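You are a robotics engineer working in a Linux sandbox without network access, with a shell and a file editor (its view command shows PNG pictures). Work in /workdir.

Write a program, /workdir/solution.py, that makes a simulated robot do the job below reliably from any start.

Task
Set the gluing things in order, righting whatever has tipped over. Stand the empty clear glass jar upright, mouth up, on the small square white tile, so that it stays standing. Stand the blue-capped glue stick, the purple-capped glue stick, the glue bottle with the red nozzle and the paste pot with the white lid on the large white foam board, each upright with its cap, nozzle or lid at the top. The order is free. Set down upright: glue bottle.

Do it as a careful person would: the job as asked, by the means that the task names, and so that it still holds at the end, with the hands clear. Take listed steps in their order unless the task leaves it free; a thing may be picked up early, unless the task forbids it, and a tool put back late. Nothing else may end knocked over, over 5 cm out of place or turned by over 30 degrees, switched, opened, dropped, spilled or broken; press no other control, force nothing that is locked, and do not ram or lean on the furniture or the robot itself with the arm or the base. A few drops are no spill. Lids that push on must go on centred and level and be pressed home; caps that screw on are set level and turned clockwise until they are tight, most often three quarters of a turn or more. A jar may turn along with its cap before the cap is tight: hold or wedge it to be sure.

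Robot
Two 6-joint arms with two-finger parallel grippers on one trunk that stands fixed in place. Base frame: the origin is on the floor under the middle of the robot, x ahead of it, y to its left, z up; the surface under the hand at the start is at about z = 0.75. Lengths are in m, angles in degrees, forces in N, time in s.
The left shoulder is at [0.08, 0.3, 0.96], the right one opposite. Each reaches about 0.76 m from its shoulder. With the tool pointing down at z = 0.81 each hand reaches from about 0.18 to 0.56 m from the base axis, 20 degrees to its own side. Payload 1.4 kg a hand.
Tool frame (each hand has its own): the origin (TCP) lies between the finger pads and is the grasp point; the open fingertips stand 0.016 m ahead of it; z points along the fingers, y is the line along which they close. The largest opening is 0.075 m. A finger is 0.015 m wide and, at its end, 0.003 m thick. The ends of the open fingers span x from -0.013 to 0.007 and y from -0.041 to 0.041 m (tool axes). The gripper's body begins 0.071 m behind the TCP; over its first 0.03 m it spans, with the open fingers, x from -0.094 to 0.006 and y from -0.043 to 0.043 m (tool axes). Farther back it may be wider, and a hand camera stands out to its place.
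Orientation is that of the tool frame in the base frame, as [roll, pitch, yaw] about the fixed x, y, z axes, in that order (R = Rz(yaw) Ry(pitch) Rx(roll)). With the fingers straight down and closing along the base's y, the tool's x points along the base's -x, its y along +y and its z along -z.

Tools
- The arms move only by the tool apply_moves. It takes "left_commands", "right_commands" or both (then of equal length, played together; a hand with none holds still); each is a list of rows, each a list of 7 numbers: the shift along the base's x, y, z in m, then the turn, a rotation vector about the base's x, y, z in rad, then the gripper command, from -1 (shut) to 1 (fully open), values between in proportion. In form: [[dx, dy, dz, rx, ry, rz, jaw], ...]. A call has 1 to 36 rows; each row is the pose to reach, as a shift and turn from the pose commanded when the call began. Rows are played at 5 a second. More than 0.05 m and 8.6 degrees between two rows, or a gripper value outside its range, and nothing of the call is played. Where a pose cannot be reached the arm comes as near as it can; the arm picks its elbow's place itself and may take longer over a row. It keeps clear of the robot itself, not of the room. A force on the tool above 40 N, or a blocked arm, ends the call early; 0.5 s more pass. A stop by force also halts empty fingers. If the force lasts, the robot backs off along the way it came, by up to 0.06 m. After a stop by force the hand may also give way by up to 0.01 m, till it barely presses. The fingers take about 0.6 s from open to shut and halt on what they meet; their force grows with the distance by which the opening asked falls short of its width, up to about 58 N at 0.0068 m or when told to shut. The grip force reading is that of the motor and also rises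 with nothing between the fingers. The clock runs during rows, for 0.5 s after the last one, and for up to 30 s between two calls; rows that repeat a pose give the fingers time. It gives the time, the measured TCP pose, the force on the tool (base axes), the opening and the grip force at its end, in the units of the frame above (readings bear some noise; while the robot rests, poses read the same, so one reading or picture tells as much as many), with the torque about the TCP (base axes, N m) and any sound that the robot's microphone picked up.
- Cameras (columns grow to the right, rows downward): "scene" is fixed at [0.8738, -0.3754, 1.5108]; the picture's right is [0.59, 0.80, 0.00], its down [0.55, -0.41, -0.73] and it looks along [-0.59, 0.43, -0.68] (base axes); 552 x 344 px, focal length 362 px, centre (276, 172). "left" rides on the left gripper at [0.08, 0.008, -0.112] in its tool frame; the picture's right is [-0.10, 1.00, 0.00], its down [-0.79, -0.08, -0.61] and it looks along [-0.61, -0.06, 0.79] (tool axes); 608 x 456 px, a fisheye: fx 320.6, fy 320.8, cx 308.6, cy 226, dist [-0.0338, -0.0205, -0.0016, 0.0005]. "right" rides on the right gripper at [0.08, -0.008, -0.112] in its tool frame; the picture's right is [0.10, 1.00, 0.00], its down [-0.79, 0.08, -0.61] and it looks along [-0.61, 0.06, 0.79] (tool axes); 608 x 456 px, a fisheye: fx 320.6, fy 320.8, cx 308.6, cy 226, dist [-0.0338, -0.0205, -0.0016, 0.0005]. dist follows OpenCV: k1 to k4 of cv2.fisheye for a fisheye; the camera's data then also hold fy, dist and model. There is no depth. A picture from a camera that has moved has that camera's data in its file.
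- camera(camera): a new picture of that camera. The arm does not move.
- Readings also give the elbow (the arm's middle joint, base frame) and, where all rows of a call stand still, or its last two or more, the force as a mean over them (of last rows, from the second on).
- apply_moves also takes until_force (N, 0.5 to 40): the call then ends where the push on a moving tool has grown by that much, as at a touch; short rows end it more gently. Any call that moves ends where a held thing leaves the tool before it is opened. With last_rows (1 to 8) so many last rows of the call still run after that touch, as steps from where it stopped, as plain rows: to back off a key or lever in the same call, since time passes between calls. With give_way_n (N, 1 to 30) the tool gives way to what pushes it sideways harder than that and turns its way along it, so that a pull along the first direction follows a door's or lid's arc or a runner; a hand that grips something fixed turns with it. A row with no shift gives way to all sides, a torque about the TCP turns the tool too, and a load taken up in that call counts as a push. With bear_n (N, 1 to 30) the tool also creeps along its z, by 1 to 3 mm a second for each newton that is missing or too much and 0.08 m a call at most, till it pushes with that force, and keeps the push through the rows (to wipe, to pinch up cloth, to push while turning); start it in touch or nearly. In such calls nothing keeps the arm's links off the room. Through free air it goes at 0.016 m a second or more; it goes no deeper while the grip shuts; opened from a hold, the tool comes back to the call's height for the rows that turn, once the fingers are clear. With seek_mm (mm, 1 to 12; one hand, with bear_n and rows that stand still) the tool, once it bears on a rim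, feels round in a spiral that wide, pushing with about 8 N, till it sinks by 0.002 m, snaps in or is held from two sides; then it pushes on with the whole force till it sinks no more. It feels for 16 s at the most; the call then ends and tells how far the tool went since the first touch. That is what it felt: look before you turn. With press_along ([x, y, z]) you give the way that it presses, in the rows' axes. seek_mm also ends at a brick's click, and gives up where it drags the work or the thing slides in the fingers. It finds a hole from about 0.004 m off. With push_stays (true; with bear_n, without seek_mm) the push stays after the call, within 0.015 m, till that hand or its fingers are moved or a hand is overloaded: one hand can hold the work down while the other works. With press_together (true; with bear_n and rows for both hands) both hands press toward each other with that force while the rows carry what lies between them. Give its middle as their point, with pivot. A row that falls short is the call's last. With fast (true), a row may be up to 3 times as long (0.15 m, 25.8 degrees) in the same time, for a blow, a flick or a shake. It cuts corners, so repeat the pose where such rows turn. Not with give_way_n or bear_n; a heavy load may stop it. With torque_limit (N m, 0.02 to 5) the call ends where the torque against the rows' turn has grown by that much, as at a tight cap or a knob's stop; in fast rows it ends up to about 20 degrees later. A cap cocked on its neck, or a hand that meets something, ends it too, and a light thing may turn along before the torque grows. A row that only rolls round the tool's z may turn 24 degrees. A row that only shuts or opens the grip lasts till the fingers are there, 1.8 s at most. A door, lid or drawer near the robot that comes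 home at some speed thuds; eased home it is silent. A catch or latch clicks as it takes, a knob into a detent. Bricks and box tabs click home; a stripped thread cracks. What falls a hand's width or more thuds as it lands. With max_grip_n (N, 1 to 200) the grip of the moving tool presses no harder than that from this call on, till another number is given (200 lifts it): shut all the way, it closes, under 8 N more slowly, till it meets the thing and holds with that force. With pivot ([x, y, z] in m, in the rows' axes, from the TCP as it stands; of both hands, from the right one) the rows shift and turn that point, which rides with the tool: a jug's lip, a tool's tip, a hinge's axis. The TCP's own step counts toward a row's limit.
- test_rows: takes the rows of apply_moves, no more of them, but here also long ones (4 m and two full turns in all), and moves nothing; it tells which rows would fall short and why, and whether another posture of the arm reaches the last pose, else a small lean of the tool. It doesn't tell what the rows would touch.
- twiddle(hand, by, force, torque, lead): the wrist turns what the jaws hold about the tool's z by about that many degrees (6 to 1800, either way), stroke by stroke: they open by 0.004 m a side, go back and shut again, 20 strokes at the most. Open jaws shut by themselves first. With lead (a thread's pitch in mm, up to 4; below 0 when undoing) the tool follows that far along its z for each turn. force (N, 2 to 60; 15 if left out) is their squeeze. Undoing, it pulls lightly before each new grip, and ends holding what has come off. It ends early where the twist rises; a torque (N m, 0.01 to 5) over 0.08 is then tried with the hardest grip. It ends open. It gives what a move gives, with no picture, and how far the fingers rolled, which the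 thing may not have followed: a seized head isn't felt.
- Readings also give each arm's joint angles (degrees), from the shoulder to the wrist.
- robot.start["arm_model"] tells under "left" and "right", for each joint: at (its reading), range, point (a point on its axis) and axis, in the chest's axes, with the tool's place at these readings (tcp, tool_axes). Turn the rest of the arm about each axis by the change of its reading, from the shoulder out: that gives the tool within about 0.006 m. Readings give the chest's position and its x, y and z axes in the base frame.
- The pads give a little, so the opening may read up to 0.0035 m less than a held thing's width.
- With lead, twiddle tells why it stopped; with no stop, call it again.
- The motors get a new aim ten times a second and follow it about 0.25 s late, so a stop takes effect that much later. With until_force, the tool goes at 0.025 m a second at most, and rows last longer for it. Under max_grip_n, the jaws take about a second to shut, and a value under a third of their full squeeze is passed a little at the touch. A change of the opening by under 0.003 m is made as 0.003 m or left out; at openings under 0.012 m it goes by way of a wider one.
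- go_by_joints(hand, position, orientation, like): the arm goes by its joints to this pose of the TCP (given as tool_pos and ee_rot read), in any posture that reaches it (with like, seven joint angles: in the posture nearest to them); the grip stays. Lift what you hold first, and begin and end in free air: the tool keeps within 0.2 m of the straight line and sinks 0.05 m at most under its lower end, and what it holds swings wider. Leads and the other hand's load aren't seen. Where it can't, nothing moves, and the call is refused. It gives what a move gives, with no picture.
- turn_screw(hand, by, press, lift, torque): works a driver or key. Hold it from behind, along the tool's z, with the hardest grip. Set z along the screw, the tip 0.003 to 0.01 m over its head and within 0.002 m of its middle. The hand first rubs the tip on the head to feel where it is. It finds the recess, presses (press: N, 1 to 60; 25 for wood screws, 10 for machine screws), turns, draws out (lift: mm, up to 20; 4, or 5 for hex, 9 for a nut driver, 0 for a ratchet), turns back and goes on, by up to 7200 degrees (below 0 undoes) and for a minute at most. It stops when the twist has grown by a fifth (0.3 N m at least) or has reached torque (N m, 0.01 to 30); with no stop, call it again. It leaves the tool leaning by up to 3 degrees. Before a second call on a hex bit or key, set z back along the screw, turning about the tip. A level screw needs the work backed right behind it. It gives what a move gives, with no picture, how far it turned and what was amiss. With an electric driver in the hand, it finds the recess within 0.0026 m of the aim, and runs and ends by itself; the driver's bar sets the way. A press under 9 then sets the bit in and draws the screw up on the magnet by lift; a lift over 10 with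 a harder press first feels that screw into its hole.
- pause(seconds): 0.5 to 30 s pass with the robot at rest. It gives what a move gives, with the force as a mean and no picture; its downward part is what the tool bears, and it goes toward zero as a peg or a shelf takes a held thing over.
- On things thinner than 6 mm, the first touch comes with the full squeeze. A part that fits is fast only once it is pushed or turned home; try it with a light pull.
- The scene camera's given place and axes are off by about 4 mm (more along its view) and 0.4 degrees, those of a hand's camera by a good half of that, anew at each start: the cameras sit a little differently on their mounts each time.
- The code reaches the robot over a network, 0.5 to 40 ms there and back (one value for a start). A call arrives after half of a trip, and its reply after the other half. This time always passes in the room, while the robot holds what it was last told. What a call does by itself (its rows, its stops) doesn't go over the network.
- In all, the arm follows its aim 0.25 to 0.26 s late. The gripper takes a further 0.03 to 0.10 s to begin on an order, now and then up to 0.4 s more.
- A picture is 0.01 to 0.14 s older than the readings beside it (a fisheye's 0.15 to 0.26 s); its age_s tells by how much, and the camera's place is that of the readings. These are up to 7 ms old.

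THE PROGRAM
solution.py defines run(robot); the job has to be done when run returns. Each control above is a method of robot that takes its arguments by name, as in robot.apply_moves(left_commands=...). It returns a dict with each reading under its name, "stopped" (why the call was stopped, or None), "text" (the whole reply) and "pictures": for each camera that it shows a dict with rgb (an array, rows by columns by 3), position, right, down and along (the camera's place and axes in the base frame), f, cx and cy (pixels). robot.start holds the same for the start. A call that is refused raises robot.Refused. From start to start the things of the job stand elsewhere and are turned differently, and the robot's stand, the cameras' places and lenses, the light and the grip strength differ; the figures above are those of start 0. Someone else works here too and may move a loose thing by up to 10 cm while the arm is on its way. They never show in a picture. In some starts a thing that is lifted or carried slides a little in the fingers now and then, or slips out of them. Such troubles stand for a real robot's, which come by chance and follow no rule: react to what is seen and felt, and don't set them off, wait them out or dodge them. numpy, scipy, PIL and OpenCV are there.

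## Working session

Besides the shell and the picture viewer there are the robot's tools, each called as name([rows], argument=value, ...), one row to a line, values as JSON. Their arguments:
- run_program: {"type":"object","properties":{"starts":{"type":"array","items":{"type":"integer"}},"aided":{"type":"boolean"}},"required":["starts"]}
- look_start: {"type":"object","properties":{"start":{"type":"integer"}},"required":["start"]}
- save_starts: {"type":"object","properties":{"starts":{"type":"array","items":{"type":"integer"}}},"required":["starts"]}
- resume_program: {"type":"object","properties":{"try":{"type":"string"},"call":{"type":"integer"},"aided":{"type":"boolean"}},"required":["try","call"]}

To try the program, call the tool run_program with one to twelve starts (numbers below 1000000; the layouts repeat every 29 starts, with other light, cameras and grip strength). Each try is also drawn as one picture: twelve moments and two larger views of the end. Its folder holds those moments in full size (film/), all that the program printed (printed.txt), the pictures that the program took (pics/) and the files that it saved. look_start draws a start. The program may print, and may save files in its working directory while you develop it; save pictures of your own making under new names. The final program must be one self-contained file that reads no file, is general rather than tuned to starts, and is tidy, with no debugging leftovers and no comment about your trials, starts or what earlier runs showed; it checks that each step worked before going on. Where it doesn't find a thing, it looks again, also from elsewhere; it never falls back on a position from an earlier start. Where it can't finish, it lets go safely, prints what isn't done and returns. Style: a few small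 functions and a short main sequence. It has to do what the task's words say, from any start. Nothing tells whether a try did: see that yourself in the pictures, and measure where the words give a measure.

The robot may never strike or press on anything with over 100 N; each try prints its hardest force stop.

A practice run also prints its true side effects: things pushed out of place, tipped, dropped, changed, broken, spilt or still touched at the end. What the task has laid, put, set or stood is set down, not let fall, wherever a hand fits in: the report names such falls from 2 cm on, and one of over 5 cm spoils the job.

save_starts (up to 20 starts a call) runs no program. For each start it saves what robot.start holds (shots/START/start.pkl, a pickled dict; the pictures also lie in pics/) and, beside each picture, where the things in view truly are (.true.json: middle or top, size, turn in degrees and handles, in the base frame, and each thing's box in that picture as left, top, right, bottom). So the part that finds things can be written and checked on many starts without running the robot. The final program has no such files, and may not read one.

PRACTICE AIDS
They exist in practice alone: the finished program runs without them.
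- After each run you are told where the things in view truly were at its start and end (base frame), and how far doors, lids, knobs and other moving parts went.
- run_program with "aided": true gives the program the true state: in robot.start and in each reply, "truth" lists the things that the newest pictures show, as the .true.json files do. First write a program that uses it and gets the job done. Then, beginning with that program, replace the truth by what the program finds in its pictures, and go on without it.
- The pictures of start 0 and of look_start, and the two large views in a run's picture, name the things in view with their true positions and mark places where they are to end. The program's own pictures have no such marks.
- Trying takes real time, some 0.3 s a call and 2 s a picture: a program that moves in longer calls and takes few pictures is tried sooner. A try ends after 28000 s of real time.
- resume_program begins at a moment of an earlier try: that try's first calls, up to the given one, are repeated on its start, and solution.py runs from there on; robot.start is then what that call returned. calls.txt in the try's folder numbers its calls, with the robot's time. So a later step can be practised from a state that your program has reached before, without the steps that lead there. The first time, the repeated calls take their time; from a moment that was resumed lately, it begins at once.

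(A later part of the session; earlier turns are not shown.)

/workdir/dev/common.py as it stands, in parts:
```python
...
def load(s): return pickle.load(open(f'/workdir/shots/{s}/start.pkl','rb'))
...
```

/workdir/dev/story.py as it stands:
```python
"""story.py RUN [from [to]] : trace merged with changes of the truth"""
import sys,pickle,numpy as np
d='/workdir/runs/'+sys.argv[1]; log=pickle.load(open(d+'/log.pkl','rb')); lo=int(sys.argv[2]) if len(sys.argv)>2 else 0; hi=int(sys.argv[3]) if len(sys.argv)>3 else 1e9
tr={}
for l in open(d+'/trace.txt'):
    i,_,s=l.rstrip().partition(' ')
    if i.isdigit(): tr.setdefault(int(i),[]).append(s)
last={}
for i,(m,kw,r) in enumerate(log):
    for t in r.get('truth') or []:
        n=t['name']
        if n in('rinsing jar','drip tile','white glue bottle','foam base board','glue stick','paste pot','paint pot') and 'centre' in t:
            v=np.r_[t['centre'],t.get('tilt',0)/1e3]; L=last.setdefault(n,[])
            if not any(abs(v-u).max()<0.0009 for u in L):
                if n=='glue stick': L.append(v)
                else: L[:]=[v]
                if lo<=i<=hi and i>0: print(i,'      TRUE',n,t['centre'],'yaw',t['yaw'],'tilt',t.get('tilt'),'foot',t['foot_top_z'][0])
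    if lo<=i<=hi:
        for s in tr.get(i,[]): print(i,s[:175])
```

run_program(starts=[20,21,22,24,25,26,27,28], aided=true)

```text
start 20: the program ran to its end; ended at 1004 s after 475 calls; force stops 0; side effects: none; picture: runs/015_start20/film.png
truly, at the start (base frame, m): rinsing jar middle [0.491, 0.243, 0.782], turned -89.0 degrees; drip tile middle [0.325, 0.122, 0.753], turned -15.0 degrees; white glue bottle middle [0.444, 0.049, 0.837], turned -32.0 degrees; foam base board top [0.33, -0.178, 0.755], turned -90.0 degrees; glue stick middle [0.48, -0.218, 0.791], turned -90.0 degrees; glue stick middle [0.5, -0.128, 0.791], turned -90.0 degrees; paste pot middle [0.34, 0.022, 0.775], turned -90.0 degrees; paint pot lid middle [0.38, 0.242, 0.797], turned -90.0 degrees; glue stick cap middle [0.48, -0.218, 0.822], turned -90.0 degrees; paint pot middle [0.38, 0.242, 0.775], turned -90.0 degrees; blue glue stick knob middle [0.48, -0.218, 0.756], turned to -0.0 degrees (shut 0.0, open 720.0); paper swim ring middle [0.535, -0.315, 0.75], its own corners [[0.524, -0.304, 0.75], [0.524, -0.326, 0.75], [0.546, -0.326, 0.75], [0.546, -0.304, 0.75]], 100% lying open; foam base board middle [0.33, -0.178, 0.752], turned -90.0 degrees; paper swim ring middle [0.53, -0.385, 0.75], its own corners [[0.519, -0.374, 0.75], [0.519, -0.396, 0.75], [0.541, -0.396, 0.75], [0.541, -0.374, 0.75]], 100% lying open; glue stick cap middle [0.5, -0.128, 0.822], turned -90.0 degrees; purple glue stick knob middle [0.5, -0.128, 0.756], turned to -0.0 degrees (shut 0.0, open 720.0)
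truly, at the end (base frame, m): rinsing jar middle [0.327, 0.122, 0.8], turned -173.0 degrees; drip tile middle [0.325, 0.122, 0.753], turned -15.0 degrees; white glue bottle middle [0.335, -0.11, 0.842], turned -95.0 degrees; foam base board top [0.331, -0.178, 0.755], turned -90.0 degrees; glue stick middle [0.368, -0.257, 0.796], turned -90.0 degrees; glue stick middle [0.366, -0.183, 0.796], turned -90.0 degrees; paste pot middle [0.294, -0.216, 0.78], turned -92.0 degrees; glue stick cap middle [0.368, -0.257, 0.827], turned -90.0 degrees; paint pot lid middle [0.38, 0.242, 0.797], turned -90.0 degrees; paste pot lid middle [0.294, -0.216, 0.802], turned -92.0 degrees; paper swim ring middle [0.53, -0.385, 0.75], its own corners [[0.519, -0.374, 0.75], [0.519, -0.396, 0.75], [0.541, -0.396, 0.75], [0.541, -0.374, 0.75]], 100% lying open; blue glue stick knob middle [0.368, -0.257, 0.761], turned to -0.0 degrees (shut 0.0, open 720.0); paint pot middle [0.38, 0.242, 0.775], turned -90.0 degrees; craft paper sheet middle [0.612, 0.485, 0.75], its own corners [[0.511, 0.564, 0.75], [0.503, 0.417, 0.75], [0.713, 0.406, 0.75], [0.721, 0.553, 0.75]], 100% lying open; glue stick cap middle [0.366, -0.183, 0.827], turned -90.0 degrees; craft paper sheet middle [0.615, 0.655, 0.75], its own corners [[0.508, 0.725, 0.751], [0.513, 0.577, 0.75], [0.723, 0.585, 0.75], [0.717, 0.733, 0.75]], 100% lying open
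truly, parts that move: blue glue stick knob turns from 0 (shut) to 720 (open) degrees: -0 at the start, -0 to -0 on the way, -0 at the end; purple glue stick knob turns from 0 (shut) to 720 (open) degrees: -0 at the start, -0 to -0 on the way, -0 at the end; black binder clip jaw turns from 0 (shut) to 38 (open) degrees: -0 at the start, -0 to -0 on the way, -0 at the end; black binder clip upper wire turns from 0 (shut) to 160 (open) degrees: -0 at the start, -0 to -0 on the way, -0 at the end; black binder clip lower wire turns from 0 (shut) to 160 (open) degrees: -0 at the start, -0 to -0 on the way, -0 at the end
Looking again, since the hand fell short of its pose.
Looking again, since the hand fell short of its pose.
Looking again, since stopped in row 6 (left hand): the held thing left the tool; the commanded pose is now the measured one.
Looking again, since stopped in row 6 (left hand): the held thing left the tool; the commanded pose is now the measured one.
All things stand in their places.

start 21: the program ran to its end; ended at 1030 s after 480 calls; force stops 0; side effects: none; picture: runs/015_start21/film.png
truly, at the start (base frame, m): rinsing jar middle [0.541, 0.395, 0.782], turned -89.0 degrees; drip tile middle [0.316, 0.313, 0.753], turned -123.0 degrees; white glue bottle middle [0.465, 0.181, 0.837], turned 95.0 degrees; foam base board top [0.38, -0.026, 0.755], turned -90.0 degrees; glue stick middle [0.53, -0.066, 0.791], turned -90.0 degrees; glue stick middle [0.55, 0.024, 0.791], turned -90.0 degrees; paste pot middle [0.39, 0.174, 0.775], turned -90.0 degrees; paper swim ring middle [0.58, -0.285, 0.75], its own corners [[0.569, -0.274, 0.75], [0.569, -0.296, 0.75], [0.591, -0.296, 0.75], [0.591, -0.274, 0.75]], 100%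 lying open; paper swim ring middle [0.585, -0.215, 0.75], its own corners [[0.574, -0.204, 0.75], [0.574, -0.226, 0.75], [0.596, -0.226, 0.75], [0.596, -0.204, 0.75]], 100% lying open; glue stick cap middle [0.53, -0.066, 0.822], turned -90.0 degrees; wooden parasol stand middle [0.65, -0.245, 0.763], turned -90.0 degrees; paint pot lid middle [0.43, 0.394, 0.797], turned -90.0 degrees; blue glue stick knob middle [0.53, -0.066, 0.756], turned to -0.0 degrees (shut 0.0, open 720.0); paint pot middle [0.43, 0.394, 0.775], turned -90.0 degrees; foam base board middle [0.38, -0.026, 0.752], turned -90.0 degrees; glue stick cap middle [0.55, 0.024, 0.822], turned -90.0 degrees
truly, at the end (base frame, m): rinsing jar middle [0.315, 0.314, 0.8], turned 29.0 degrees; drip tile middle [0.316, 0.313, 0.753], turned -123.0 degrees; white glue bottle middle [0.38, 0.043, 0.842], turned 50.0 degrees; foam base board top [0.381, -0.026, 0.755], turned -90.0 degrees; glue stick middle [0.42, -0.096, 0.796], turned -90.0 degrees; glue stick middle [0.415, -0.034, 0.796], turned -165.0 degrees; paste pot middle [0.352, -0.036, 0.78], turned -120.0 degrees; paint pot lid middle [0.43, 0.394, 0.797], turned -90.0 degrees; paint pot middle [0.43, 0.394, 0.775], turned -90.0 degrees
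truly, parts that move: blue glue stick knob turns from 0 (shut) to 720 (open) degrees: -0 at the start, -0 to -0 on the way, -0 at the end; purple glue stick knob turns from 0 (shut) to 720 (open) degrees: -0 at the start, -0 to -0 on the way, 0 at the end; black binder clip jaw turns from 0 (shut) to 38 (open) degrees: -0 at the start, -0 to -0 on the way, -0 at the end; black binder clip upper wire turns from 0 (shut) to 160 (open) degrees: -0 at the start, -0 to -0 on the way, -0 at the end
Looking again, since the jar seems to lie the other way round.
Looking again, since row 1 steps farther than a row can; nothing moved.
Looking again, since row 1 steps farther than a row can; nothing moved.
All things stand in their places.

start 22: the program ran to its end; ended at 656 s after 342 calls; force stops 0; side effects: none; picture: runs/015_start22/film.png
truly, at the start (base frame, m): rinsing jar middle [0.541, 0.35, 0.782], turned -89.0 degrees; drip tile middle [0.341, 0.351, 0.753], turned -10.0 degrees; white glue bottle middle [0.488, 0.111, 0.837], turned 109.0 degrees; foam base board top [0.38, -0.071, 0.755], turned -90.0 degrees; glue stick middle [0.53, -0.111, 0.791], turned -90.0 degrees; glue stick middle [0.55, -0.021, 0.791], turned -90.0 degrees; paste pot middle [0.39, 0.129, 0.775], turned -90.0 degrees; paper swim ring middle [0.58, -0.285, 0.75], its own corners [[0.569, -0.274, 0.75], [0.569, -0.296, 0.75], [0.591, -0.296, 0.75], [0.591, -0.274, 0.75]], 100% lying open; glue stick cap middle [0.53, -0.111, 0.822], turned -90.0 degrees; paper swim ring middle [0.585, -0.215, 0.75], its own corners [[0.574, -0.204, 0.75], [0.574, -0.226, 0.75], [0.596, -0.226, 0.75], [0.596, -0.204, 0.75]], 100% lying open; blue glue stick knob middle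 [0.53, -0.111, 0.756], turned to -0.0 degrees (shut 0.0, open 720.0); foam base board middle [0.38, -0.071, 0.752], turned -90.0 degrees; wooden parasol stand middle [0.65, -0.245, 0.763], turned -90.0 degrees; paint pot lid middle [0.43, 0.349, 0.797], turned -90.0 degrees; paint pot middle [0.43, 0.349, 0.775], turned -90.0 degrees; glue stick cap middle [0.55, -0.021, 0.822], turned -90.0 degrees
truly, at the end (base frame, m): rinsing jar middle [0.342, 0.353, 0.8], turned -15.0 degrees; drip tile middle [0.341, 0.351, 0.753], turned -10.0 degrees; white glue bottle middle [0.383, -0.005, 0.842], turned 32.0 degrees; foam base board top [0.381, -0.071, 0.755], turned -90.0 degrees; glue stick middle [0.417, -0.146, 0.796], turned -150.0 degrees; glue stick middle [0.416, -0.074, 0.796], turned -60.0 degrees; paste pot middle [0.35, -0.079, 0.78], turned -105.0 degrees; paint pot lid middle [0.43, 0.349, 0.797], turned -90.0 degrees; paint pot middle [0.43, 0.349, 0.775], turned -90.0 degrees
truly, parts that move: blue glue stick knob turns from 0 (shut) to 720 (open) degrees: -0 at the start, -0 to -0 on the way, -0 at the end; purple glue stick knob turns from 0 (shut) to 720 (open) degrees: -0 at the start, -0 to -0 on the way, -0 at the end; black binder clip jaw turns from 0 (shut) to 38 (open) degrees: -0 at the start, -0 to -0 on the way, -0 at the end; black binder clip upper wire turns from 0 (shut) to 160 (open) degrees: -0 at the start, -0 to -0 on the way, -0 at the end
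All things stand in their places.

start 24: the program ran to its end; ended at 748 s after 384 calls; force stops 0; side effects: none; picture: runs/015_start24/film.png
truly, at the start (base frame, m): rinsing jar middle [0.541, 0.187, 0.782], turned -89.0 degrees; drip tile middle [0.347, 0.111, 0.753], turned -9.0 degrees; white glue bottle middle [0.427, 0.069, 0.837], turned -96.0 degrees; foam base board top [0.38, -0.234, 0.755], turned -90.0 degrees; glue stick middle [0.53, -0.274, 0.791], turned -90.0 degrees; glue stick middle [0.55, -0.184, 0.791], turned -90.0 degrees; paste pot middle [0.39, -0.034, 0.775], turned -90.0 degrees; paint pot lid middle [0.43, 0.186, 0.797], turned -90.0 degrees; foam base board middle [0.38, -0.234, 0.752], turned -90.0 degrees; glue stick cap middle [0.53, -0.274, 0.822], turned -90.0 degrees; paint pot middle [0.43, 0.186, 0.775], turned -90.0 degrees; blue glue stick knob middle [0.53, -0.274, 0.756], turned to -0.0 degrees (shut 0.0, open 720.0); glue stick cap middle [0.55, -0.184, 0.822], turned -90.0 degrees; paper swim ring middle [0.58, -0.335, 0.75], its own corners [[0.569, -0.324, 0.75], [0.569, -0.346, 0.75], [0.591, -0.346, 0.75], [0.591, -0.324, 0.75]], 100% lying open; purple glue stick knob middle [0.55, -0.184, 0.756], turned to -0.0 degrees (shut 0.0, open 720.0); paper swim ring middle [0.585, -0.265, 0.75], its own corners [[0.574, -0.254, 0.75], [0.574, -0.276, 0.75], [0.596, -0.276, 0.75], [0.596, -0.254, 0.75]], 100% lying open
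truly, at the end (base frame, m): rinsing jar middle [0.347, 0.115, 0.8], turned 4.0 degrees; drip tile middle [0.347, 0.111, 0.753], turned -9.0 degrees; white glue bottle middle [0.381, -0.168, 0.842], turned -155.0 degrees; foam base board top [0.381, -0.234, 0.755], turned -90.0 degrees; glue stick middle [0.416, -0.312, 0.796], turned -90.0 degrees; glue stick middle [0.419, -0.24, 0.796], turned -90.0 degrees; paste pot middle [0.346, -0.244, 0.78], turned -90.0 degrees; glue stick cap middle [0.416, -0.312, 0.827], turned -90.0 degrees; blue glue stick knob middle [0.416, -0.312, 0.761], turned to -0.0 degrees (shut 0.0, open 720.0); paste pot lid middle [0.346, -0.244, 0.802], turned -90.0 degrees; glue stick cap middle [0.419, -0.24, 0.827], turned -90.0 degrees; foam base board middle [0.381, -0.234, 0.752], turned -90.0 degrees; purple glue stick knob middle [0.419, -0.24, 0.761], turned to 0.0 degrees (shut 0.0, open 720.0)
truly, parts that move: blue glue stick knob turns from 0 (shut) to 720 (open) degrees: -0 at the start, -0 to -0 on the way, -0 at the end; purple glue stick knob turns from 0 (shut) to 720 (open) degrees: -0 at the start, -0 to -0 on the way, 0 at the end; black binder clip jaw turns from 0 (shut) to 38 (open) degrees: -0 at the start, -0 to -0 on the way, -0 at the end; black binder clip upper wire turns from 0 (shut) to 160 (open) degrees: -0 at the start, -0 to -0 on the way, -0 at the end; black binder clip lower wire turns from 0 (shut) to 160 (open) degrees: -0 at the start, -0 to -0 on the way, -0 at the end
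Looking again, since the jar seems to lie the other way round.
All things stand in their places.

start 25: the program ran to its end; ended at 1658 s after 728 calls; force stops 0; side effects: none; picture: runs/015_start25/film.png
truly, at the start (base frame, m): rinsing jar middle [0.541, 0.255, 0.782], turned -89.0 degrees; drip tile middle [0.352, 0.168, 0.753], turned 118.0 degrees; white glue bottle middle [0.497, 0.02, 0.837], turned -111.0 degrees; foam base board top [0.38, -0.166, 0.755], turned -90.0 degrees; glue stick middle [0.53, -0.206, 0.791], turned -90.0 degrees; glue stick middle [0.55, -0.116, 0.791], turned -90.0 degrees; paste pot middle [0.39, 0.034, 0.775], turned -90.0 degrees; paint pot lid middle [0.43, 0.254, 0.797], turned -90.0 degrees; paint pot middle [0.43, 0.254, 0.775], turned -90.0 degrees; glue stick cap middle [0.53, -0.206, 0.822], turned -90.0 degrees; foam base board middle [0.38, -0.166, 0.752], turned -90.0 degrees; blue glue stick knob middle [0.53, -0.206, 0.756], turned to -0.0 degrees (shut 0.0, open 720.0); paper swim ring middle [0.585, -0.365, 0.75], its own corners [[0.574, -0.354, 0.75], [0.574, -0.376, 0.75], [0.596, -0.376, 0.75], [0.596, -0.354, 0.75]], 100% lying open; glue stick cap middle [0.55, -0.116, 0.822], turned -90.0 degrees; paper swim ring middle [0.58, -0.435, 0.75], its own corners [[0.569, -0.424, 0.75], [0.569, -0.446, 0.75], [0.591, -0.446, 0.75], [0.591, -0.424, 0.75]], 100% lying open; purple glue stick knob middle [0.55, -0.116, 0.756], turned to -0.0 degrees (shut 0.0, open 720.0)
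truly, at the end (base frame, m): rinsing jar middle [0.354, 0.168, 0.8], turned 172.0 degrees; drip tile middle [0.352, 0.168, 0.753], turned 118.0 degrees; white glue bottle middle [0.383, -0.1, 0.842], turned -167.0 degrees; foam base board top [0.381, -0.166, 0.755], turned -90.0 degrees; glue stick middle [0.42, -0.243, 0.796], turned -75.0 degrees; glue stick middle [0.417, -0.167, 0.796], turned -45.0 degrees; paste pot middle [0.347, -0.181, 0.78], turned -90.0 degrees; glue stick cap middle [0.42, -0.243, 0.827], turned -75.0 degrees; paint pot lid middle [0.43, 0.254, 0.797], turned -90.0 degrees; paper swim ring middle [0.58, -0.435, 0.75], its own corners [[0.569, -0.424, 0.75], [0.569, -0.446, 0.75], [0.591, -0.446, 0.75], [0.591, -0.424, 0.75]], 100% lying open; paint pot middle [0.43, 0.254, 0.775], turned -90.0 degrees; blue glue stick knob middle [0.42, -0.243, 0.761], turned to 0.0 degrees (shut 0.0, open 720.0); paste pot lid middle [0.347, -0.181, 0.802], turned -90.0 degrees
truly, parts that move: blue glue stick knob turns from 0 (shut) to 720 (open) degrees: -0 at the start, -0 to -0 on the way, 0 at the end; purple glue stick knob turns from 0 (shut) to 720 (open) degrees: -0 at the start, -0 to -0 on the way, 0 at the end; black binder clip upper wire turns from 0 (shut) to 160 (open) degrees: -0 at the start, -0 to -0 on the way, -0 at the end; black binder clip jaw turns from 0 (shut) to 38 (open) degrees: -0 at the start, -0 to -0 on the way, -0 at the end; black binder clip lower wire turns from 0 (shut) to 160 (open) degrees: -0 at the start, -0 to -0 on the way, -0 at the end; hot glue rod slides from 0 (shut) to 45 (open) mm: 0 at the start, 0 to 0 on the way, 0 at the end; glue gun switch slides from 0 (shut) to 8 (open) mm: 0 at the start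, 0 to 0 on the way, 0 at the end; glue gun trigger slides from 0 (shut) to 10 (open) mm: -0 at the start, -0 to -0 on the way, -0 at the end
Looking again, since the jar seems to lie the other way round.
Looking again, since the jar has moved.
Looking again, since no hand can get at the paste pot.
The paste pot was not found.
Looking again, since the jar is not where it was expected.
Looking again, since no hand can get at the paste pot.
All things stand in their places.

start 26: the program ran to its end; ended at 930 s after 471 calls; force stops 0; side effects: none; picture: runs/015_start26/film.png
truly, at the start (base frame, m): rinsing jar middle [0.591, 0.295, 0.782], turned -89.0 degrees; drip tile middle [0.37, 0.201, 0.753], turned -74.0 degrees; white glue bottle middle [0.562, 0.039, 0.837], turned -83.0 degrees; foam base board top [0.43, -0.126, 0.755], turned -90.0 degrees; glue stick middle [0.58, -0.166, 0.791], turned -90.0 degrees; glue stick middle [0.6, -0.076, 0.791], turned -90.0 degrees; paste pot middle [0.44, 0.074, 0.775], turned -90.0 degrees; paint pot lid middle [0.48, 0.294, 0.797], turned -90.0 degrees; paint pot middle [0.48, 0.294, 0.775], turned -90.0 degrees; foam base board middle [0.43, -0.126, 0.752], turned -90.0 degrees; glue stick cap middle [0.58, -0.166, 0.822], turned -90.0 degrees; paste pot lid middle [0.44, 0.074, 0.797], turned -90.0 degrees; blue glue stick knob middle [0.58, -0.166, 0.756], turned to -0.0 degrees (shut 0.0, open 720.0); paper swim ring middle [0.63, -0.335, 0.75], its own corners [[0.619, -0.324, 0.75], [0.619, -0.346, 0.75], [0.641, -0.346, 0.75], [0.641, -0.324, 0.75]], 100% lying open; paper swim ring middle [0.635, -0.265, 0.75], its own corners [[0.624, -0.254, 0.75], [0.624, -0.276, 0.75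], [0.646, -0.276, 0.75], [0.646, -0.254, 0.75]], 100% lying open; glue stick cap middle [0.6, -0.076, 0.822], turned -90.0 degrees
truly, at the end (base frame, m): rinsing jar middle [0.372, 0.203, 0.8], turned -164.0 degrees; drip tile middle [0.37, 0.201, 0.753], turned -74.0 degrees; white glue bottle middle [0.434, -0.062, 0.842], turned -158.0 degrees; foam base board top [0.43, -0.126, 0.755], turned -90.0 degrees; glue stick middle [0.466, -0.202, 0.796], turned -90.0 degrees; glue stick middle [0.466, -0.128, 0.796], turned -30.0 degrees; paste pot middle [0.4, -0.132, 0.78], turned -159.0 degrees; paint pot lid middle [0.48, 0.294, 0.797], turned -90.0 degrees; paint pot middle [0.48, 0.294, 0.775], turned -90.0 degrees; glue stick cap middle [0.466, -0.202, 0.827], turned -90.0 degrees
truly, parts that move: blue glue stick knob turns from 0 (shut) to 720 (open) degrees: -0 at the start, -0 to -0 on the way, -0 at the end; purple glue stick knob turns from 0 (shut) to 720 (open) degrees: -0 at the start, -0 to -0 on the way, 0 at the end; black binder clip jaw turns from 0 (shut) to 38 (open) degrees: -0 at the start, -0 to -0 on the way, -0 at the end; black binder clip upper wire turns from 0 (shut) to 160 (open) degrees: -0 at the start, -0 to -0 on the way, -0 at the end
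Looking again, since stopped in row 4 (left hand): the held thing left the tool; the commanded pose is now the measured one.
Looking again, since stopped in row 12 (right hand): the held thing left the tool; the commanded pose is now the measured one.
All things stand in their places.

start 27: the program ran to its end; ended at 686 s after 363 calls; force stops 0; side effects: none; picture: runs/015_start27/film.png
truly, at the start (base frame, m): rinsing jar middle [0.541, 0.113, 0.782], turned -89.0 degrees; drip tile middle [0.352, -0.026, 0.753], turned -14.0 degrees; white glue bottle middle [0.479, -0.049, 0.837], turned -108.0 degrees; foam base board top [0.38, -0.308, 0.755], turned -90.0 degrees; glue stick middle [0.53, -0.348, 0.791], turned -90.0 degrees; glue stick middle [0.55, -0.258, 0.791], turned -90.0 degrees; paste pot middle [0.39, -0.108, 0.775], turned -90.0 degrees; foam base board middle [0.38, -0.308, 0.752], turned -90.0 degrees; glue stick cap middle [0.53, -0.348, 0.822], turned -90.0 degrees; glue stick cap middle [0.55, -0.258, 0.822], turned -90.0 degrees; blue glue stick knob middle [0.53, -0.348, 0.756], turned to -0.0 degrees (shut 0.0, open 720.0); purple glue stick knob middle [0.55, -0.258, 0.756], turned to -0.0 degrees (shut 0.0, open 720.0); paste pot lid middle [0.39, -0.108, 0.797], turned -90.0 degrees; paint pot lid middle [0.43, 0.112, 0.797], turned -90.0 degrees; paint pot middle [0.43, 0.112, 0.775], turned -90.0 degrees; paper swim ring middle [0.585, -0.315, 0.75], its own corners [[0.574, -0.304, 0.75], [0.574, -0.326, 0.75], [0.596, -0.326, 0.75], [0.596, -0.304, 0.75]], 100% lying open
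truly, at the end (base frame, m): rinsing jar middle [0.352, -0.025, 0.8], turned 45.0 degrees; drip tile middle [0.352, -0.026, 0.753], turned -14.0 degrees; white glue bottle middle [0.382, -0.236, 0.842], turned -48.0 degrees; foam base board top [0.381, -0.308, 0.755], turned -90.0 degrees; glue stick middle [0.418, -0.381, 0.796], turned 30.0 degrees; glue stick middle [0.419, -0.31, 0.796], turned -119.0 degrees; paste pot middle [0.345, -0.32, 0.78], turned -90.0 degrees; glue stick cap middle [0.418, -0.381, 0.827], turned 30.0 degrees; paste pot lid middle [0.345, -0.32, 0.802], turned -90.0 degrees; glue stick cap middle [0.419, -0.31, 0.827], turned -119.0 degrees; blue glue stick knob middle [0.418, -0.381, 0.761], turned to -0.0 degrees (shut 0.0, open 720.0); foam base board middle [0.381, -0.308, 0.752], turned -90.0 degrees; purple glue stick knob middle [0.419, -0.31, 0.761], turned to -0.0 degrees (shut 0.0, open 720.0); paper swim ring middle [0.58, -0.385, 0.75], its own corners [[0.569, -0.374, 0.75], [0.569, -0.396, 0.75], [0.591, -0.396, 0.75], [0.591, -0.374, 0.75]], 100% lying open
truly, parts that move: blue glue stick knob turns from 0 (shut) to 720 (open) degrees: -0 at the start, -0 to -0 on the way, -0 at the end; purple glue stick knob turns from 0 (shut) to 720 (open) degrees: -0 at the start, -0 to -0 on the way, -0 at the end; black binder clip jaw turns from 0 (shut) to 38 (open) degrees: -0 at the start, -0 to -0 on the way, -0 at the end; hot glue rod slides from 0 (shut) to 45 (open) mm: 0 at the start, 0 to 0 on the way, 0 at the end; black binder clip upper wire turns from 0 (shut) to 160 (open) degrees: -0 at the start, -0 to -0 on the way, -0 at the end; black binder clip lower wire turns from 0 (shut) to 160 (open) degrees: -0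 at the start, -0 to -0 on the way, -0 at the end
All things stand in their places.

start 28: the program ran to its end; ended at 1017 s after 471 calls; force stops 0; side effects: none; picture: runs/015_start28/film.png
truly, at the start (base frame, m): rinsing jar middle [0.591, 0.258, 0.782], turned -89.0 degrees; drip tile middle [0.379, 0.229, 0.753], turned -11.0 degrees; white glue bottle middle [0.548, -0.066, 0.837], turned 89.0 degrees; foam base board top [0.43, -0.163, 0.755], turned -90.0 degrees; glue stick middle [0.58, -0.203, 0.791], turned -90.0 degrees; glue stick middle [0.6, -0.113, 0.791], turned -90.0 degrees; paste pot middle [0.44, 0.037, 0.775], turned -90.0 degrees; paint pot lid middle [0.48, 0.257, 0.797], turned -90.0 degrees; paint pot middle [0.48, 0.257, 0.775], turned -90.0 degrees; foam base board middle [0.43, -0.163, 0.752], turned -90.0 degrees; glue stick cap middle [0.58, -0.203, 0.822], turned -90.0 degrees; blue glue stick knob middle [0.58, -0.203, 0.756], turned to -0.0 degrees (shut 0.0, open 720.0); paper swim ring middle [0.635, -0.315, 0.75], its own corners [[0.624, -0.304, 0.75], [0.624, -0.326, 0.75], [0.646, -0.326, 0.75], [0.646, -0.304, 0.75]], 100% lying open; paste pot lid middle [0.44, 0.037, 0.797], turned -90.0 degrees; glue stick cap middle [0.6, -0.113, 0.822], turned -90.0 degrees; paper swim ring middle [0.63, -0.385, 0.75], its own corners [[0.619, -0.374, 0.75], [0.619, -0.396, 0.75], [0.641, -0.396, 0.75], [0.641, -0.374, 0.75]], 100% lying open
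truly, at the end (base frame, m): rinsing jar middle [0.381, 0.231, 0.8], turned -84.0 degrees; drip tile middle [0.379, 0.229, 0.753], turned -11.0 degrees; white glue bottle middle [0.435, -0.094, 0.842], turned 137.0 degrees; foam base board top [0.43, -0.163, 0.755], turned -90.0 degrees; glue stick middle [0.468, -0.237, 0.796], turned -90.0 degrees; glue stick middle [0.394, -0.236, 0.796], turned -91.0 degrees; paste pot middle [0.397, -0.177, 0.78], turned -105.0 degrees; glue stick cap middle [0.394, -0.236, 0.827], turned -91.0 degrees; glue stick cap middle [0.468, -0.237, 0.827], turned -90.0 degrees; paint pot lid middle [0.48, 0.257, 0.797], turned -90.0 degrees; purple glue stick knob middle [0.394, -0.236, 0.761], turned to 0.0 degrees (shut 0.0, open 720.0); paint pot middle [0.48, 0.257, 0.775], turned -90.0 degrees
truly, parts that move: blue glue stick knob turns from 0 (shut) to 720 (open) degrees: -0 at the start, -0 to -0 on the way, -0 at the end; purple glue stick knob turns from 0 (shut) to 720 (open) degrees: -0 at the start, -0 to -0 on the way, 0 at the end; black binder clip jaw turns from 0 (shut) to 38 (open) degrees: -0 at the start, -0 to -0 on the way, -0 at the end; black binder clip upper wire turns from 0 (shut) to 160 (open) degrees: -0 at the start, -0 to -0 on the way, -0 at the end
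Looking again, since no hand can get at the purple stick.
Looking again, since no hand can get at the purple stick.
Looking again, since the paste pot is not where it was expected.
Looking again, since the jar has moved.
Looking again, since the jar has moved.
All things stand in their places.
```

```bash
cd /workdir/dev; cat rep.py | head -30; python rep.py 015 | cut -c1-420; tail -n +17 /tmp/tl/out1.txt
```

```text
"""rep.py 011 : compact report of runs"""
import sys,glob,re,pickle,numpy as np
for d in sorted(sum([glob.glob('/workdir/runs/%s*'%a) for a in sys.argv[1:]],[])):
    T=[l.rstrip().split(' ',1) for l in open(d+'/trace.txt')]; T=[(int(a[0]),a[1]) for a in T if a[0].isdigit() and len(a)>1]
    P=lambda s:[np.array([float(x.lstrip('htl')) for x in g.split()]) for g in re.findall(r'\((.*?)\)',s)]
    out=[];low=[];held=[];st=[]
    for i,s in T:
        w=s.split(); nm=re.match(r'\w+ ([a-z ]+?) ?(\(|True|False|left|right|\d|$)',s); nm=nm[1].split()[0][:4] if nm else ''
        if w[0]=='plan': p=P(s); out.append('%d:%s/%s%.0f'%(i,nm,'L' if ' left ' in s else 'R',float(re.search(r'(left|right) (\S+)',s)[2])))
        if w[0] in('TROUBLE','STOP'): out.append('[%d %s]'%(i,s[:70]))
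        if w[0]=='sight' and float(w[-1])<0.42: low.append('%d:%s %.2f'%(i,nm,float(w[-1])))
        if w[0]=='search':
            sc=np.array(re.search(r'\[(.*?)(\]|$)',s)[1].split(),float); near='True' in s; k=int(re.search(r'(True|False) (\d+)',s)[2])
            if sc.max()<0.55 or (near and k): low.append('%d:S%s%s %.2f'%(i,nm,'*' if near and k else '',sc.max()))
        if w[0]=='mouth' and abs(float(w[1]))<0.6: low.append('%d:mouth %s'%(i,w[1]))
        if w[0]=='held':
            pass
        if w[0]=='slide' and (float(w[-4])>0 or float(w[-3])<0.4): held.append('%d:%s %smm %.2f/%.2f'%(i,nm,w[-4],float(w[-3]),float(w[-2])))
        if w[0]=='settle': st.append(float(w[1]))
    print(d[14:],' '.join(out)); low and print('   low',', '.join(low)); held and print('   held',', '.join(held))
    st=np.array(st); print('   settles %d, over tol %d, max %.1f'%((st<1.5).sum(),(st>=1.5).sum(),st.max())) if len(st) else 0
015_start20 46:blue/R2 81:purp/R2 118:past/R4 [131 TROUBLE the hand fell short of its pose] 157:past/R4 [169 TROUBLE the hand fell short of its pose] 194:bott/R2 244:jar/L12 [260 STOP stopped in row 6 (left hand): the held thing left the tool; the c] [263 TROUBLE stopped in row 6 (left hand): the held thing left the tool; th] 277:jar/L12 323:jar/L5 [338 STOP stopped in row 6 (left hand): the held thing left the tool;
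   low 277:Sjar* 0.83, 359:Sjar* 0.74, 371:past 0.33
   held 379:past 27mm 0.50/0.04
   settles 46, over tol 58, max 17.7
015_start21 49:blue/R2 85:purp/L2 129:past/R4 176:bott/L1 216:jar/L14 267:jar/L6 [279 TROUBLE the jar seems to lie the other way round] 296:jar/L5 [352 TROUBLE row 1 steps farther than a row can; nothing moved] [370 TROUBLE row 1 steps farther than a row can; nothing moved] 409:jar/L2
   low 49:mouth 0.467, 137:past 0.36, 140:past 0.22, 147:past 0.22, 278:mouth -0.5531, 322:tile 0.27
   held 164:past 5mm 0.50/0.07
   settles 47, over tol 58, max 9.5
015_start22 47:blue/R2 89:purp/R2 129:past/R4 177:bott/L1 218:jar/L13 264:jar/L6
   low 275:mouth 0.2496
   settles 38, over tol 61, max 11.7
015_start24 45:blue/R2 81:purp/R2 116:past/R4 154:bott/L2 196:jar/L11 244:jar/R4 [270 TROUBLE the jar seems to lie the other way round] 292:jar/R4
   low 130:past 0.39, 265:jar 0.15, 269:mouth -0.03883
   held 330:jar 0mm 0.34/0.24
   settles 43, over tol 63, max 13.6
015_start25 46:blue/R2 81:purp/R2 118:past/L4 154:bott/L1 198:jar/L12 244:jar/L4 [256 TROUBLE the jar seems to lie the other way round] 273:jar/L4 [276 TROUBLE the jar has moved] 294:jar/L4 448:past/R3016 [448 TROUBLE no hand can get at the paste pot] 510:jar/L5 [552 TROUBLE the jar is not where it was expected] 637:past/R3016 [637 TROUBLE no hand can get at the paste pot]
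   low 133:past 0.31, 255:mouth -0.2572, 273:mouth 0.4924, 276:Sjar* 0.83, 294:mouth 0.4374, 408:Spast 0.50, 428:Spast 0.44, 448:Spast 0.42, 448:Sjar* 0.70, 460:Spast* 0.46, 470:Spast* 0.50, 490:Spast 0.35, 510:Spast 0.40, 522:jar 0.38, 552:jar 0.16, 571:Spast 0.52, 597:Spast 0.40, 617:Spast 0.43, 637:Spast 0.42, 649:Spast* 0.49, 659:Spast* 0.49, 679:Spast 0.42, 699:Spast 0.43
   held 230:jar 0mm 0.28/0.18, 326:jar 22mm 0.13/-0.01, 345:jar 0mm 0.29/0.19, 349:jar 0mm 0.27/0.17, 532:jar 1mm 0.39/0.23
   settles 52, over tol 65, max 13.6
015_start26 46:blue/R2 92:purp/R3 139:past/L4 [161 STOP stopped in row 4 (left hand): the held thing left the tool; the c] [164 TROUBLE stopped in row 4 (left hand): the held thing left the tool; th] 190:past/R19 [212 STOP stopped in row 12 (right hand): the held thing left the tool; the] [215 TROUBLE stopped in row 12 (right hand): the held thing left the tool; ] 233:bott/L2 278:jar/L12 323:jar/L4 375:past/R4
   low 104:purp 0.23, 190:Spast* 0.64, 196:past 0.38, 199:past 0.40, 202:past 0.28, 233:Spast* 1.03, 337:mouth 0.1804, 375:jar 0.39
   held 160:past 29mm 0.27/0.06, 265:bott 3mm 0.66/0.23
   settles 50, over tol 88, max 11.7
015_start27 46:blue/R2 95:purp/R2 133:past/R4 166:bott/R2 210:jar/L12 258:jar/R5
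   low 166:past 0.38, 200:boar 0.38, 273:mouth 0.03841
   held 302:jar 18mm 0.20/0.05
   settles 43, over tol 58, max 11.4
015_start28 45:blue/R2 84:purp/R2117 [84 TROUBLE no hand can get at the purple stick] 106:purp/R2203 [106 TROUBLE no hand can get at the purple stick] 127:past/L4 [148 TROUBLE the paste pot is not where it was expected] 173:past/L4 213:bott/R2 249:jar/L12 297:jar/L4 [300 TROUBLE the jar has moved] 317:jar/L4 [320 TROUBLE the jar has moved] 338:purp/R5 388:jar/L6
   low 147:past 0.09, 177:Spast* 0.58, 190:past 0.19, 218:Sbott* 0.71, 240:boar 0.38, 300:Sjar* 0.62, 317:Sjar* 0.83, 320:Sjar* 0.81, 388:purp 0.41
   held 270:jar 26mm 0.22/0.03, 280:jar 1mm 0.47/0.35, 379:purp 1mm 0.70/0.40
   settles 43, over tol 67, max 12.4
013_start13 {'moves': 74} highest carry [47. 47.]
013_start14 {'moves': 76} highest carry [47. 47.]
013_start15 4 jar(0.446 0.113 0.783 h65 t90 l0) | jar 0 no hand can get at the jar
013_start15 {'moves': 72, 'no hand can get at the jar': 1} highest carry [47. 47.]
014_start16 {'moves': 73} highest carry [47. 47.]
014_start17 {'moves': 74} highest carry [47. 47.]
014_start18 {'moves': 74} highest carry [47. 47.]
```

```bash
cd /workdir/dev; python story.py 015_start20 118 170 | cut -c1-170; cat calls.py
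```

```text
118 sight purple stick (0.3655 -0.1813 0.7550 h90.0 t0.0 l0) (0.3669 -0.1831 0.7544 h90.0 t-0.0 l-0) 0.6487
118 plan paste pot right 4.478 (0.3403 0.0221 0.7780 h-30.0 t140.0 l0) (0.2955 -0.1864 0.7830 h-45.0 t140.0 l0)
122 search paste pot True 0 (0.3397 0.0234 0.7500 h-4.3 t0.0 l-0) [0.71 0.05 0.59 0.27 0.13 0.22 0.3  0.15 0.11]
124 sight paste pot (0.3403 0.0221 0.7500 h-30.0 t0.0 l0) (0.3408 0.0228 0.7495 h-30.0 t-0.0 l-0) 0.5509
125 settle 17.72
126 settle 17.68
127 settle 17.6
128 settle 17.59
129 settle 17.52
131 TROUBLE the hand fell short of its pose
157 search bottle True 0 (0.4441 0.0508 0.7500 h61.5 t-0.0 l-0) [0.73 0.58 0.61 0.6  0.21 0.1  0.18 0.09 0.09]
157 search tile True 0 (0.3257 0.1231 0.7500 h75.1 t-0.0 l0) [1.12 0.97 0.97 0.98 0.39]
157 search paste pot True 0 (0.3407 0.0229 0.7500 h14.8 t0.0 l-0) [1.09 0.93 0.3  0.17 0.25 0.34 0.36 0.44 0.25]
157 plan paste pot right 4.478 (0.3407 0.0229 0.7780 h-30.0 t140.0 l0) (0.2955 -0.1864 0.7830 h-45.0 t140.0 l0)
160 search paste pot True 0 (0.3434 0.0220 0.7500 h15.1 t0.0 l-0) [0.82 0.73 0.12 0.33 0.15 0.22 0.15 0.18 0.18]
162 sight paste pot (0.3407 0.0229 0.7500 h-30.0 t0.0 l0) (0.3430 0.0223 0.7502 h-30.0 t-0.0 l0) 0.6367
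163 settle 16.86
164 settle 16.9
165 settle 16.85
166 settle 16.81
167 settle 16.81
169 TROUBLE the hand fell short of its pose
import sys,pickle,numpy as np
np.set_printoptions(precision=1,suppress=True,linewidth=220)
log=pickle.load(open('/workdir/runs/%s/log.pkl'%sys.argv[1],'rb'))
for i in range(int(sys.argv[2]),int(sys.argv[3])+1):
    m,kw,r=log[i]
    if m!='apply_moves': continue
    s='left' if 'left_commands' in kw else 'right'; rows=np.array(kw[s+'_commands'])
    print(i,len(rows),'cmd',rows[-1,:3]*1e3,'at',np.array(r[s+'_tool_pos'])*1e3,'q',np.array(r[s+'_joint angles'])[[0,1,3,4,5,6]],'F',np.array(r[s+'_wrist_force']),'%.4f'%r[s+'_opening'],r['stopped'] or '')
print(log[int(sys.argv[4])][2]['text'][:600]) if len(sys.argv)>4 else 0
```

```bash
cd /workdir/dev; python calls.py 015_start20 119 131 126 | cut -c1-900; python - <<'EOF'
import pickle,numpy as np
log=pickle.load(open('/workdir/runs/015_start20/log.pkl','rb'))
print(log[125][2]['text'][:900])
for j in log[0][2]['arm_model']['right']['joints'] if 'joints' in log[0][2]['arm_model']['right'] else log[0][2]['arm_model']['right'].items(): print(j)
EOF
```

```text
119 22 cmd [ -0.4 122.1  60.1] at [367.4 -80.  930.5] q [ 35.2   6.2 112.   31.1  91.5   8.7] F [-2.5 -2.9 -0.7] 0.0746 
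120 21 cmd [-76.8 139.  -90.6] at [292.5  59.8 842.3] q [ 66.9  39.8  84.9  57.6 129.6  99. ] F [-1.2 -5.1  0.3] 0.0746 
125 7 cmd [ 22.4 -15.1 -32.5] at [296.1  60.3 838.4] q [ 66.6  40.2  85.5  56.  129.9  98.5] F [-0.4 -0.6  1.6] 0.0746 
126 3 cmd [ 16.6 -13.  -27.3] at [296.2  60.2 838.4] q [ 66.6  40.2  85.5  56.  129.9  98.5] F [-0.6  0.5  0.9] 0.0746 
127 3 cmd [ 16.4 -12.8 -27.4] at [296.2  60.1 838.3] q [ 66.5  40.2  85.5  56.  129.9  98.5] F [-1.2 -0.1  1.3] 0.0746 
128 3 cmd [ 16.4 -12.6 -27.3] at [296.2  60.1 838.3] q [ 66.5  40.2  85.5  56.  129.9  98.5] F [-0.9  0.6  1.7] 0.0746 
129 3 cmd [ 16.7 -12.7 -27.2] at [296.2  60.  838.2] q [ 66.5  40.2  85.5  56.  129.9  98.5] F [-0.9  0.2  2.1] 0.0746 
130 3 cmd [ 16.7 -12.6 -27.1] at [296.3  60.  838.2] q [ 66.5  40.2  85.5  56.  129.9  98.5] F [-0.8 -0.1  2.4] 0.0746 
131 2 cmd [-7.5  1.3  8.8] at [292.2  57.7 838.7] q [ 66.9  40.1  85.4  57.4 129.8  99.7] F [-0.4  2.2 -0.6] 0.0746 
time: 259.4
left_tool_pos: [0.2807, 0.5603, 1.0192]
left_ee_rot: [-179.5, 24.8, -151.6]
left_wrist_force: [-0.3, 0.4, -0.3]
left_ft_torque: [0.02, 0.01, 0.02]
left_opening: 0.075
left_grip_force: 0.0
left_joint angles: [-51.9, 3.4, 0.0, 92.8, 61.0, 79.9, -21.6]
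left_elbow: [0.0821, 0.3279, 1.2238]
right_tool_pos: [0.2962, 0.0602, 0.8384]
right_ee_rot: [175.0, 39.7, 146.9]
right_wrist_force: [-0.6, 0.5, 0.9]
right_ft_torque: [0.04, 0.07, -0.02]
right_opening: 0.0746
right_grip_force: 0.1
right_joint angles: [66.6, 40.2, 0.0, 85.5, 56.0, 129.9, 98.5]
right_elbow: [0.1359, -0.125, 1.162]
right ha
time: 258.7
left_tool_pos: [0.2807, 0.5603, 1.0192]
left_ee_rot: [-179.5, 24.8, -151.6]
left_wrist_force: [-0.3, 0.1, -0.9]
left_ft_torque: [0.03, -0.01, 0.0]
left_opening: 0.075
left_grip_force: 0.0
left_joint angles: [-51.9, 3.4, 0.0, 92.8, 61.0, 79.9, -21.6]
left_elbow: [0.0821, 0.3279, 1.2238]
right_tool_pos: [0.2961, 0.0603, 0.8384]
right_ee_rot: [175.0, 39.6, 146.9]
right_wrist_force: [-0.4, -0.6, 1.6]
right_ft_torque: [0.01, 0.04, -0.02]
right_opening: 0.0746
right_grip_force: 0.1
right_joint angles: [66.6, 40.2, 0.0, 85.5, 56.0, 129.9, 98.5]
right_elbow: [0.1359, -0.125, 1.162]
right hand out of reach, approached as far as the arm can: row 3 (row 3: the arm would meet the robot's body; short by 0.008 m and 0.0 degrees)
right joints allow a turn about the tool's z of: [10.0, 0.0]
chest position: [0.0, -0.0001, 0.9599]
chest axes: [[1.0, 0.0, 0.0], [0.0, 1.0, 0.0], [0.0, 0.0, 1.0]]
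('at', [0.33, 26.77, 0.0, 93.23, 59.65, 90.43, -0.26])
('range', [[-148.0, 173.0], [-88.0, 118.0], [0.0, 0.0], [2.0, 175.0], [-88.0, 88.0], [2.0, 178.0], [-118.0, 118.0]])
('point', [[0.06, -0.3, -0.0409], [0.08, -0.2999, 0.0], [0.08, -0.2999, 0.0], [0.1989, -0.2992, 0.2357], [0.4411, -0.2978, 0.1651], [0.481, -0.2976, 0.0914], [0.4418, -0.2981, 0.0559]])
('axis', [[0.0, 0.0, 1.0], [-0.0057, 1.0, 0.0], [0.0, 0.0, 0.0], [-0.0057, 1.0, 0.0], [-0.0057, 1.0, 0.0], [-1.0, -0.0057, -0.0062], [0.0062, -0.0074, -1.0]])
('slides', [False, False, False, False, False, False, False])
('tcp', [0.3986, -0.2995, -0.0754])
('tool_axes', [[-0.9999, -0.0103, -0.0061], [-0.0102, 0.9999, -0.0075], [0.0062, -0.0074, -1.0]])
```

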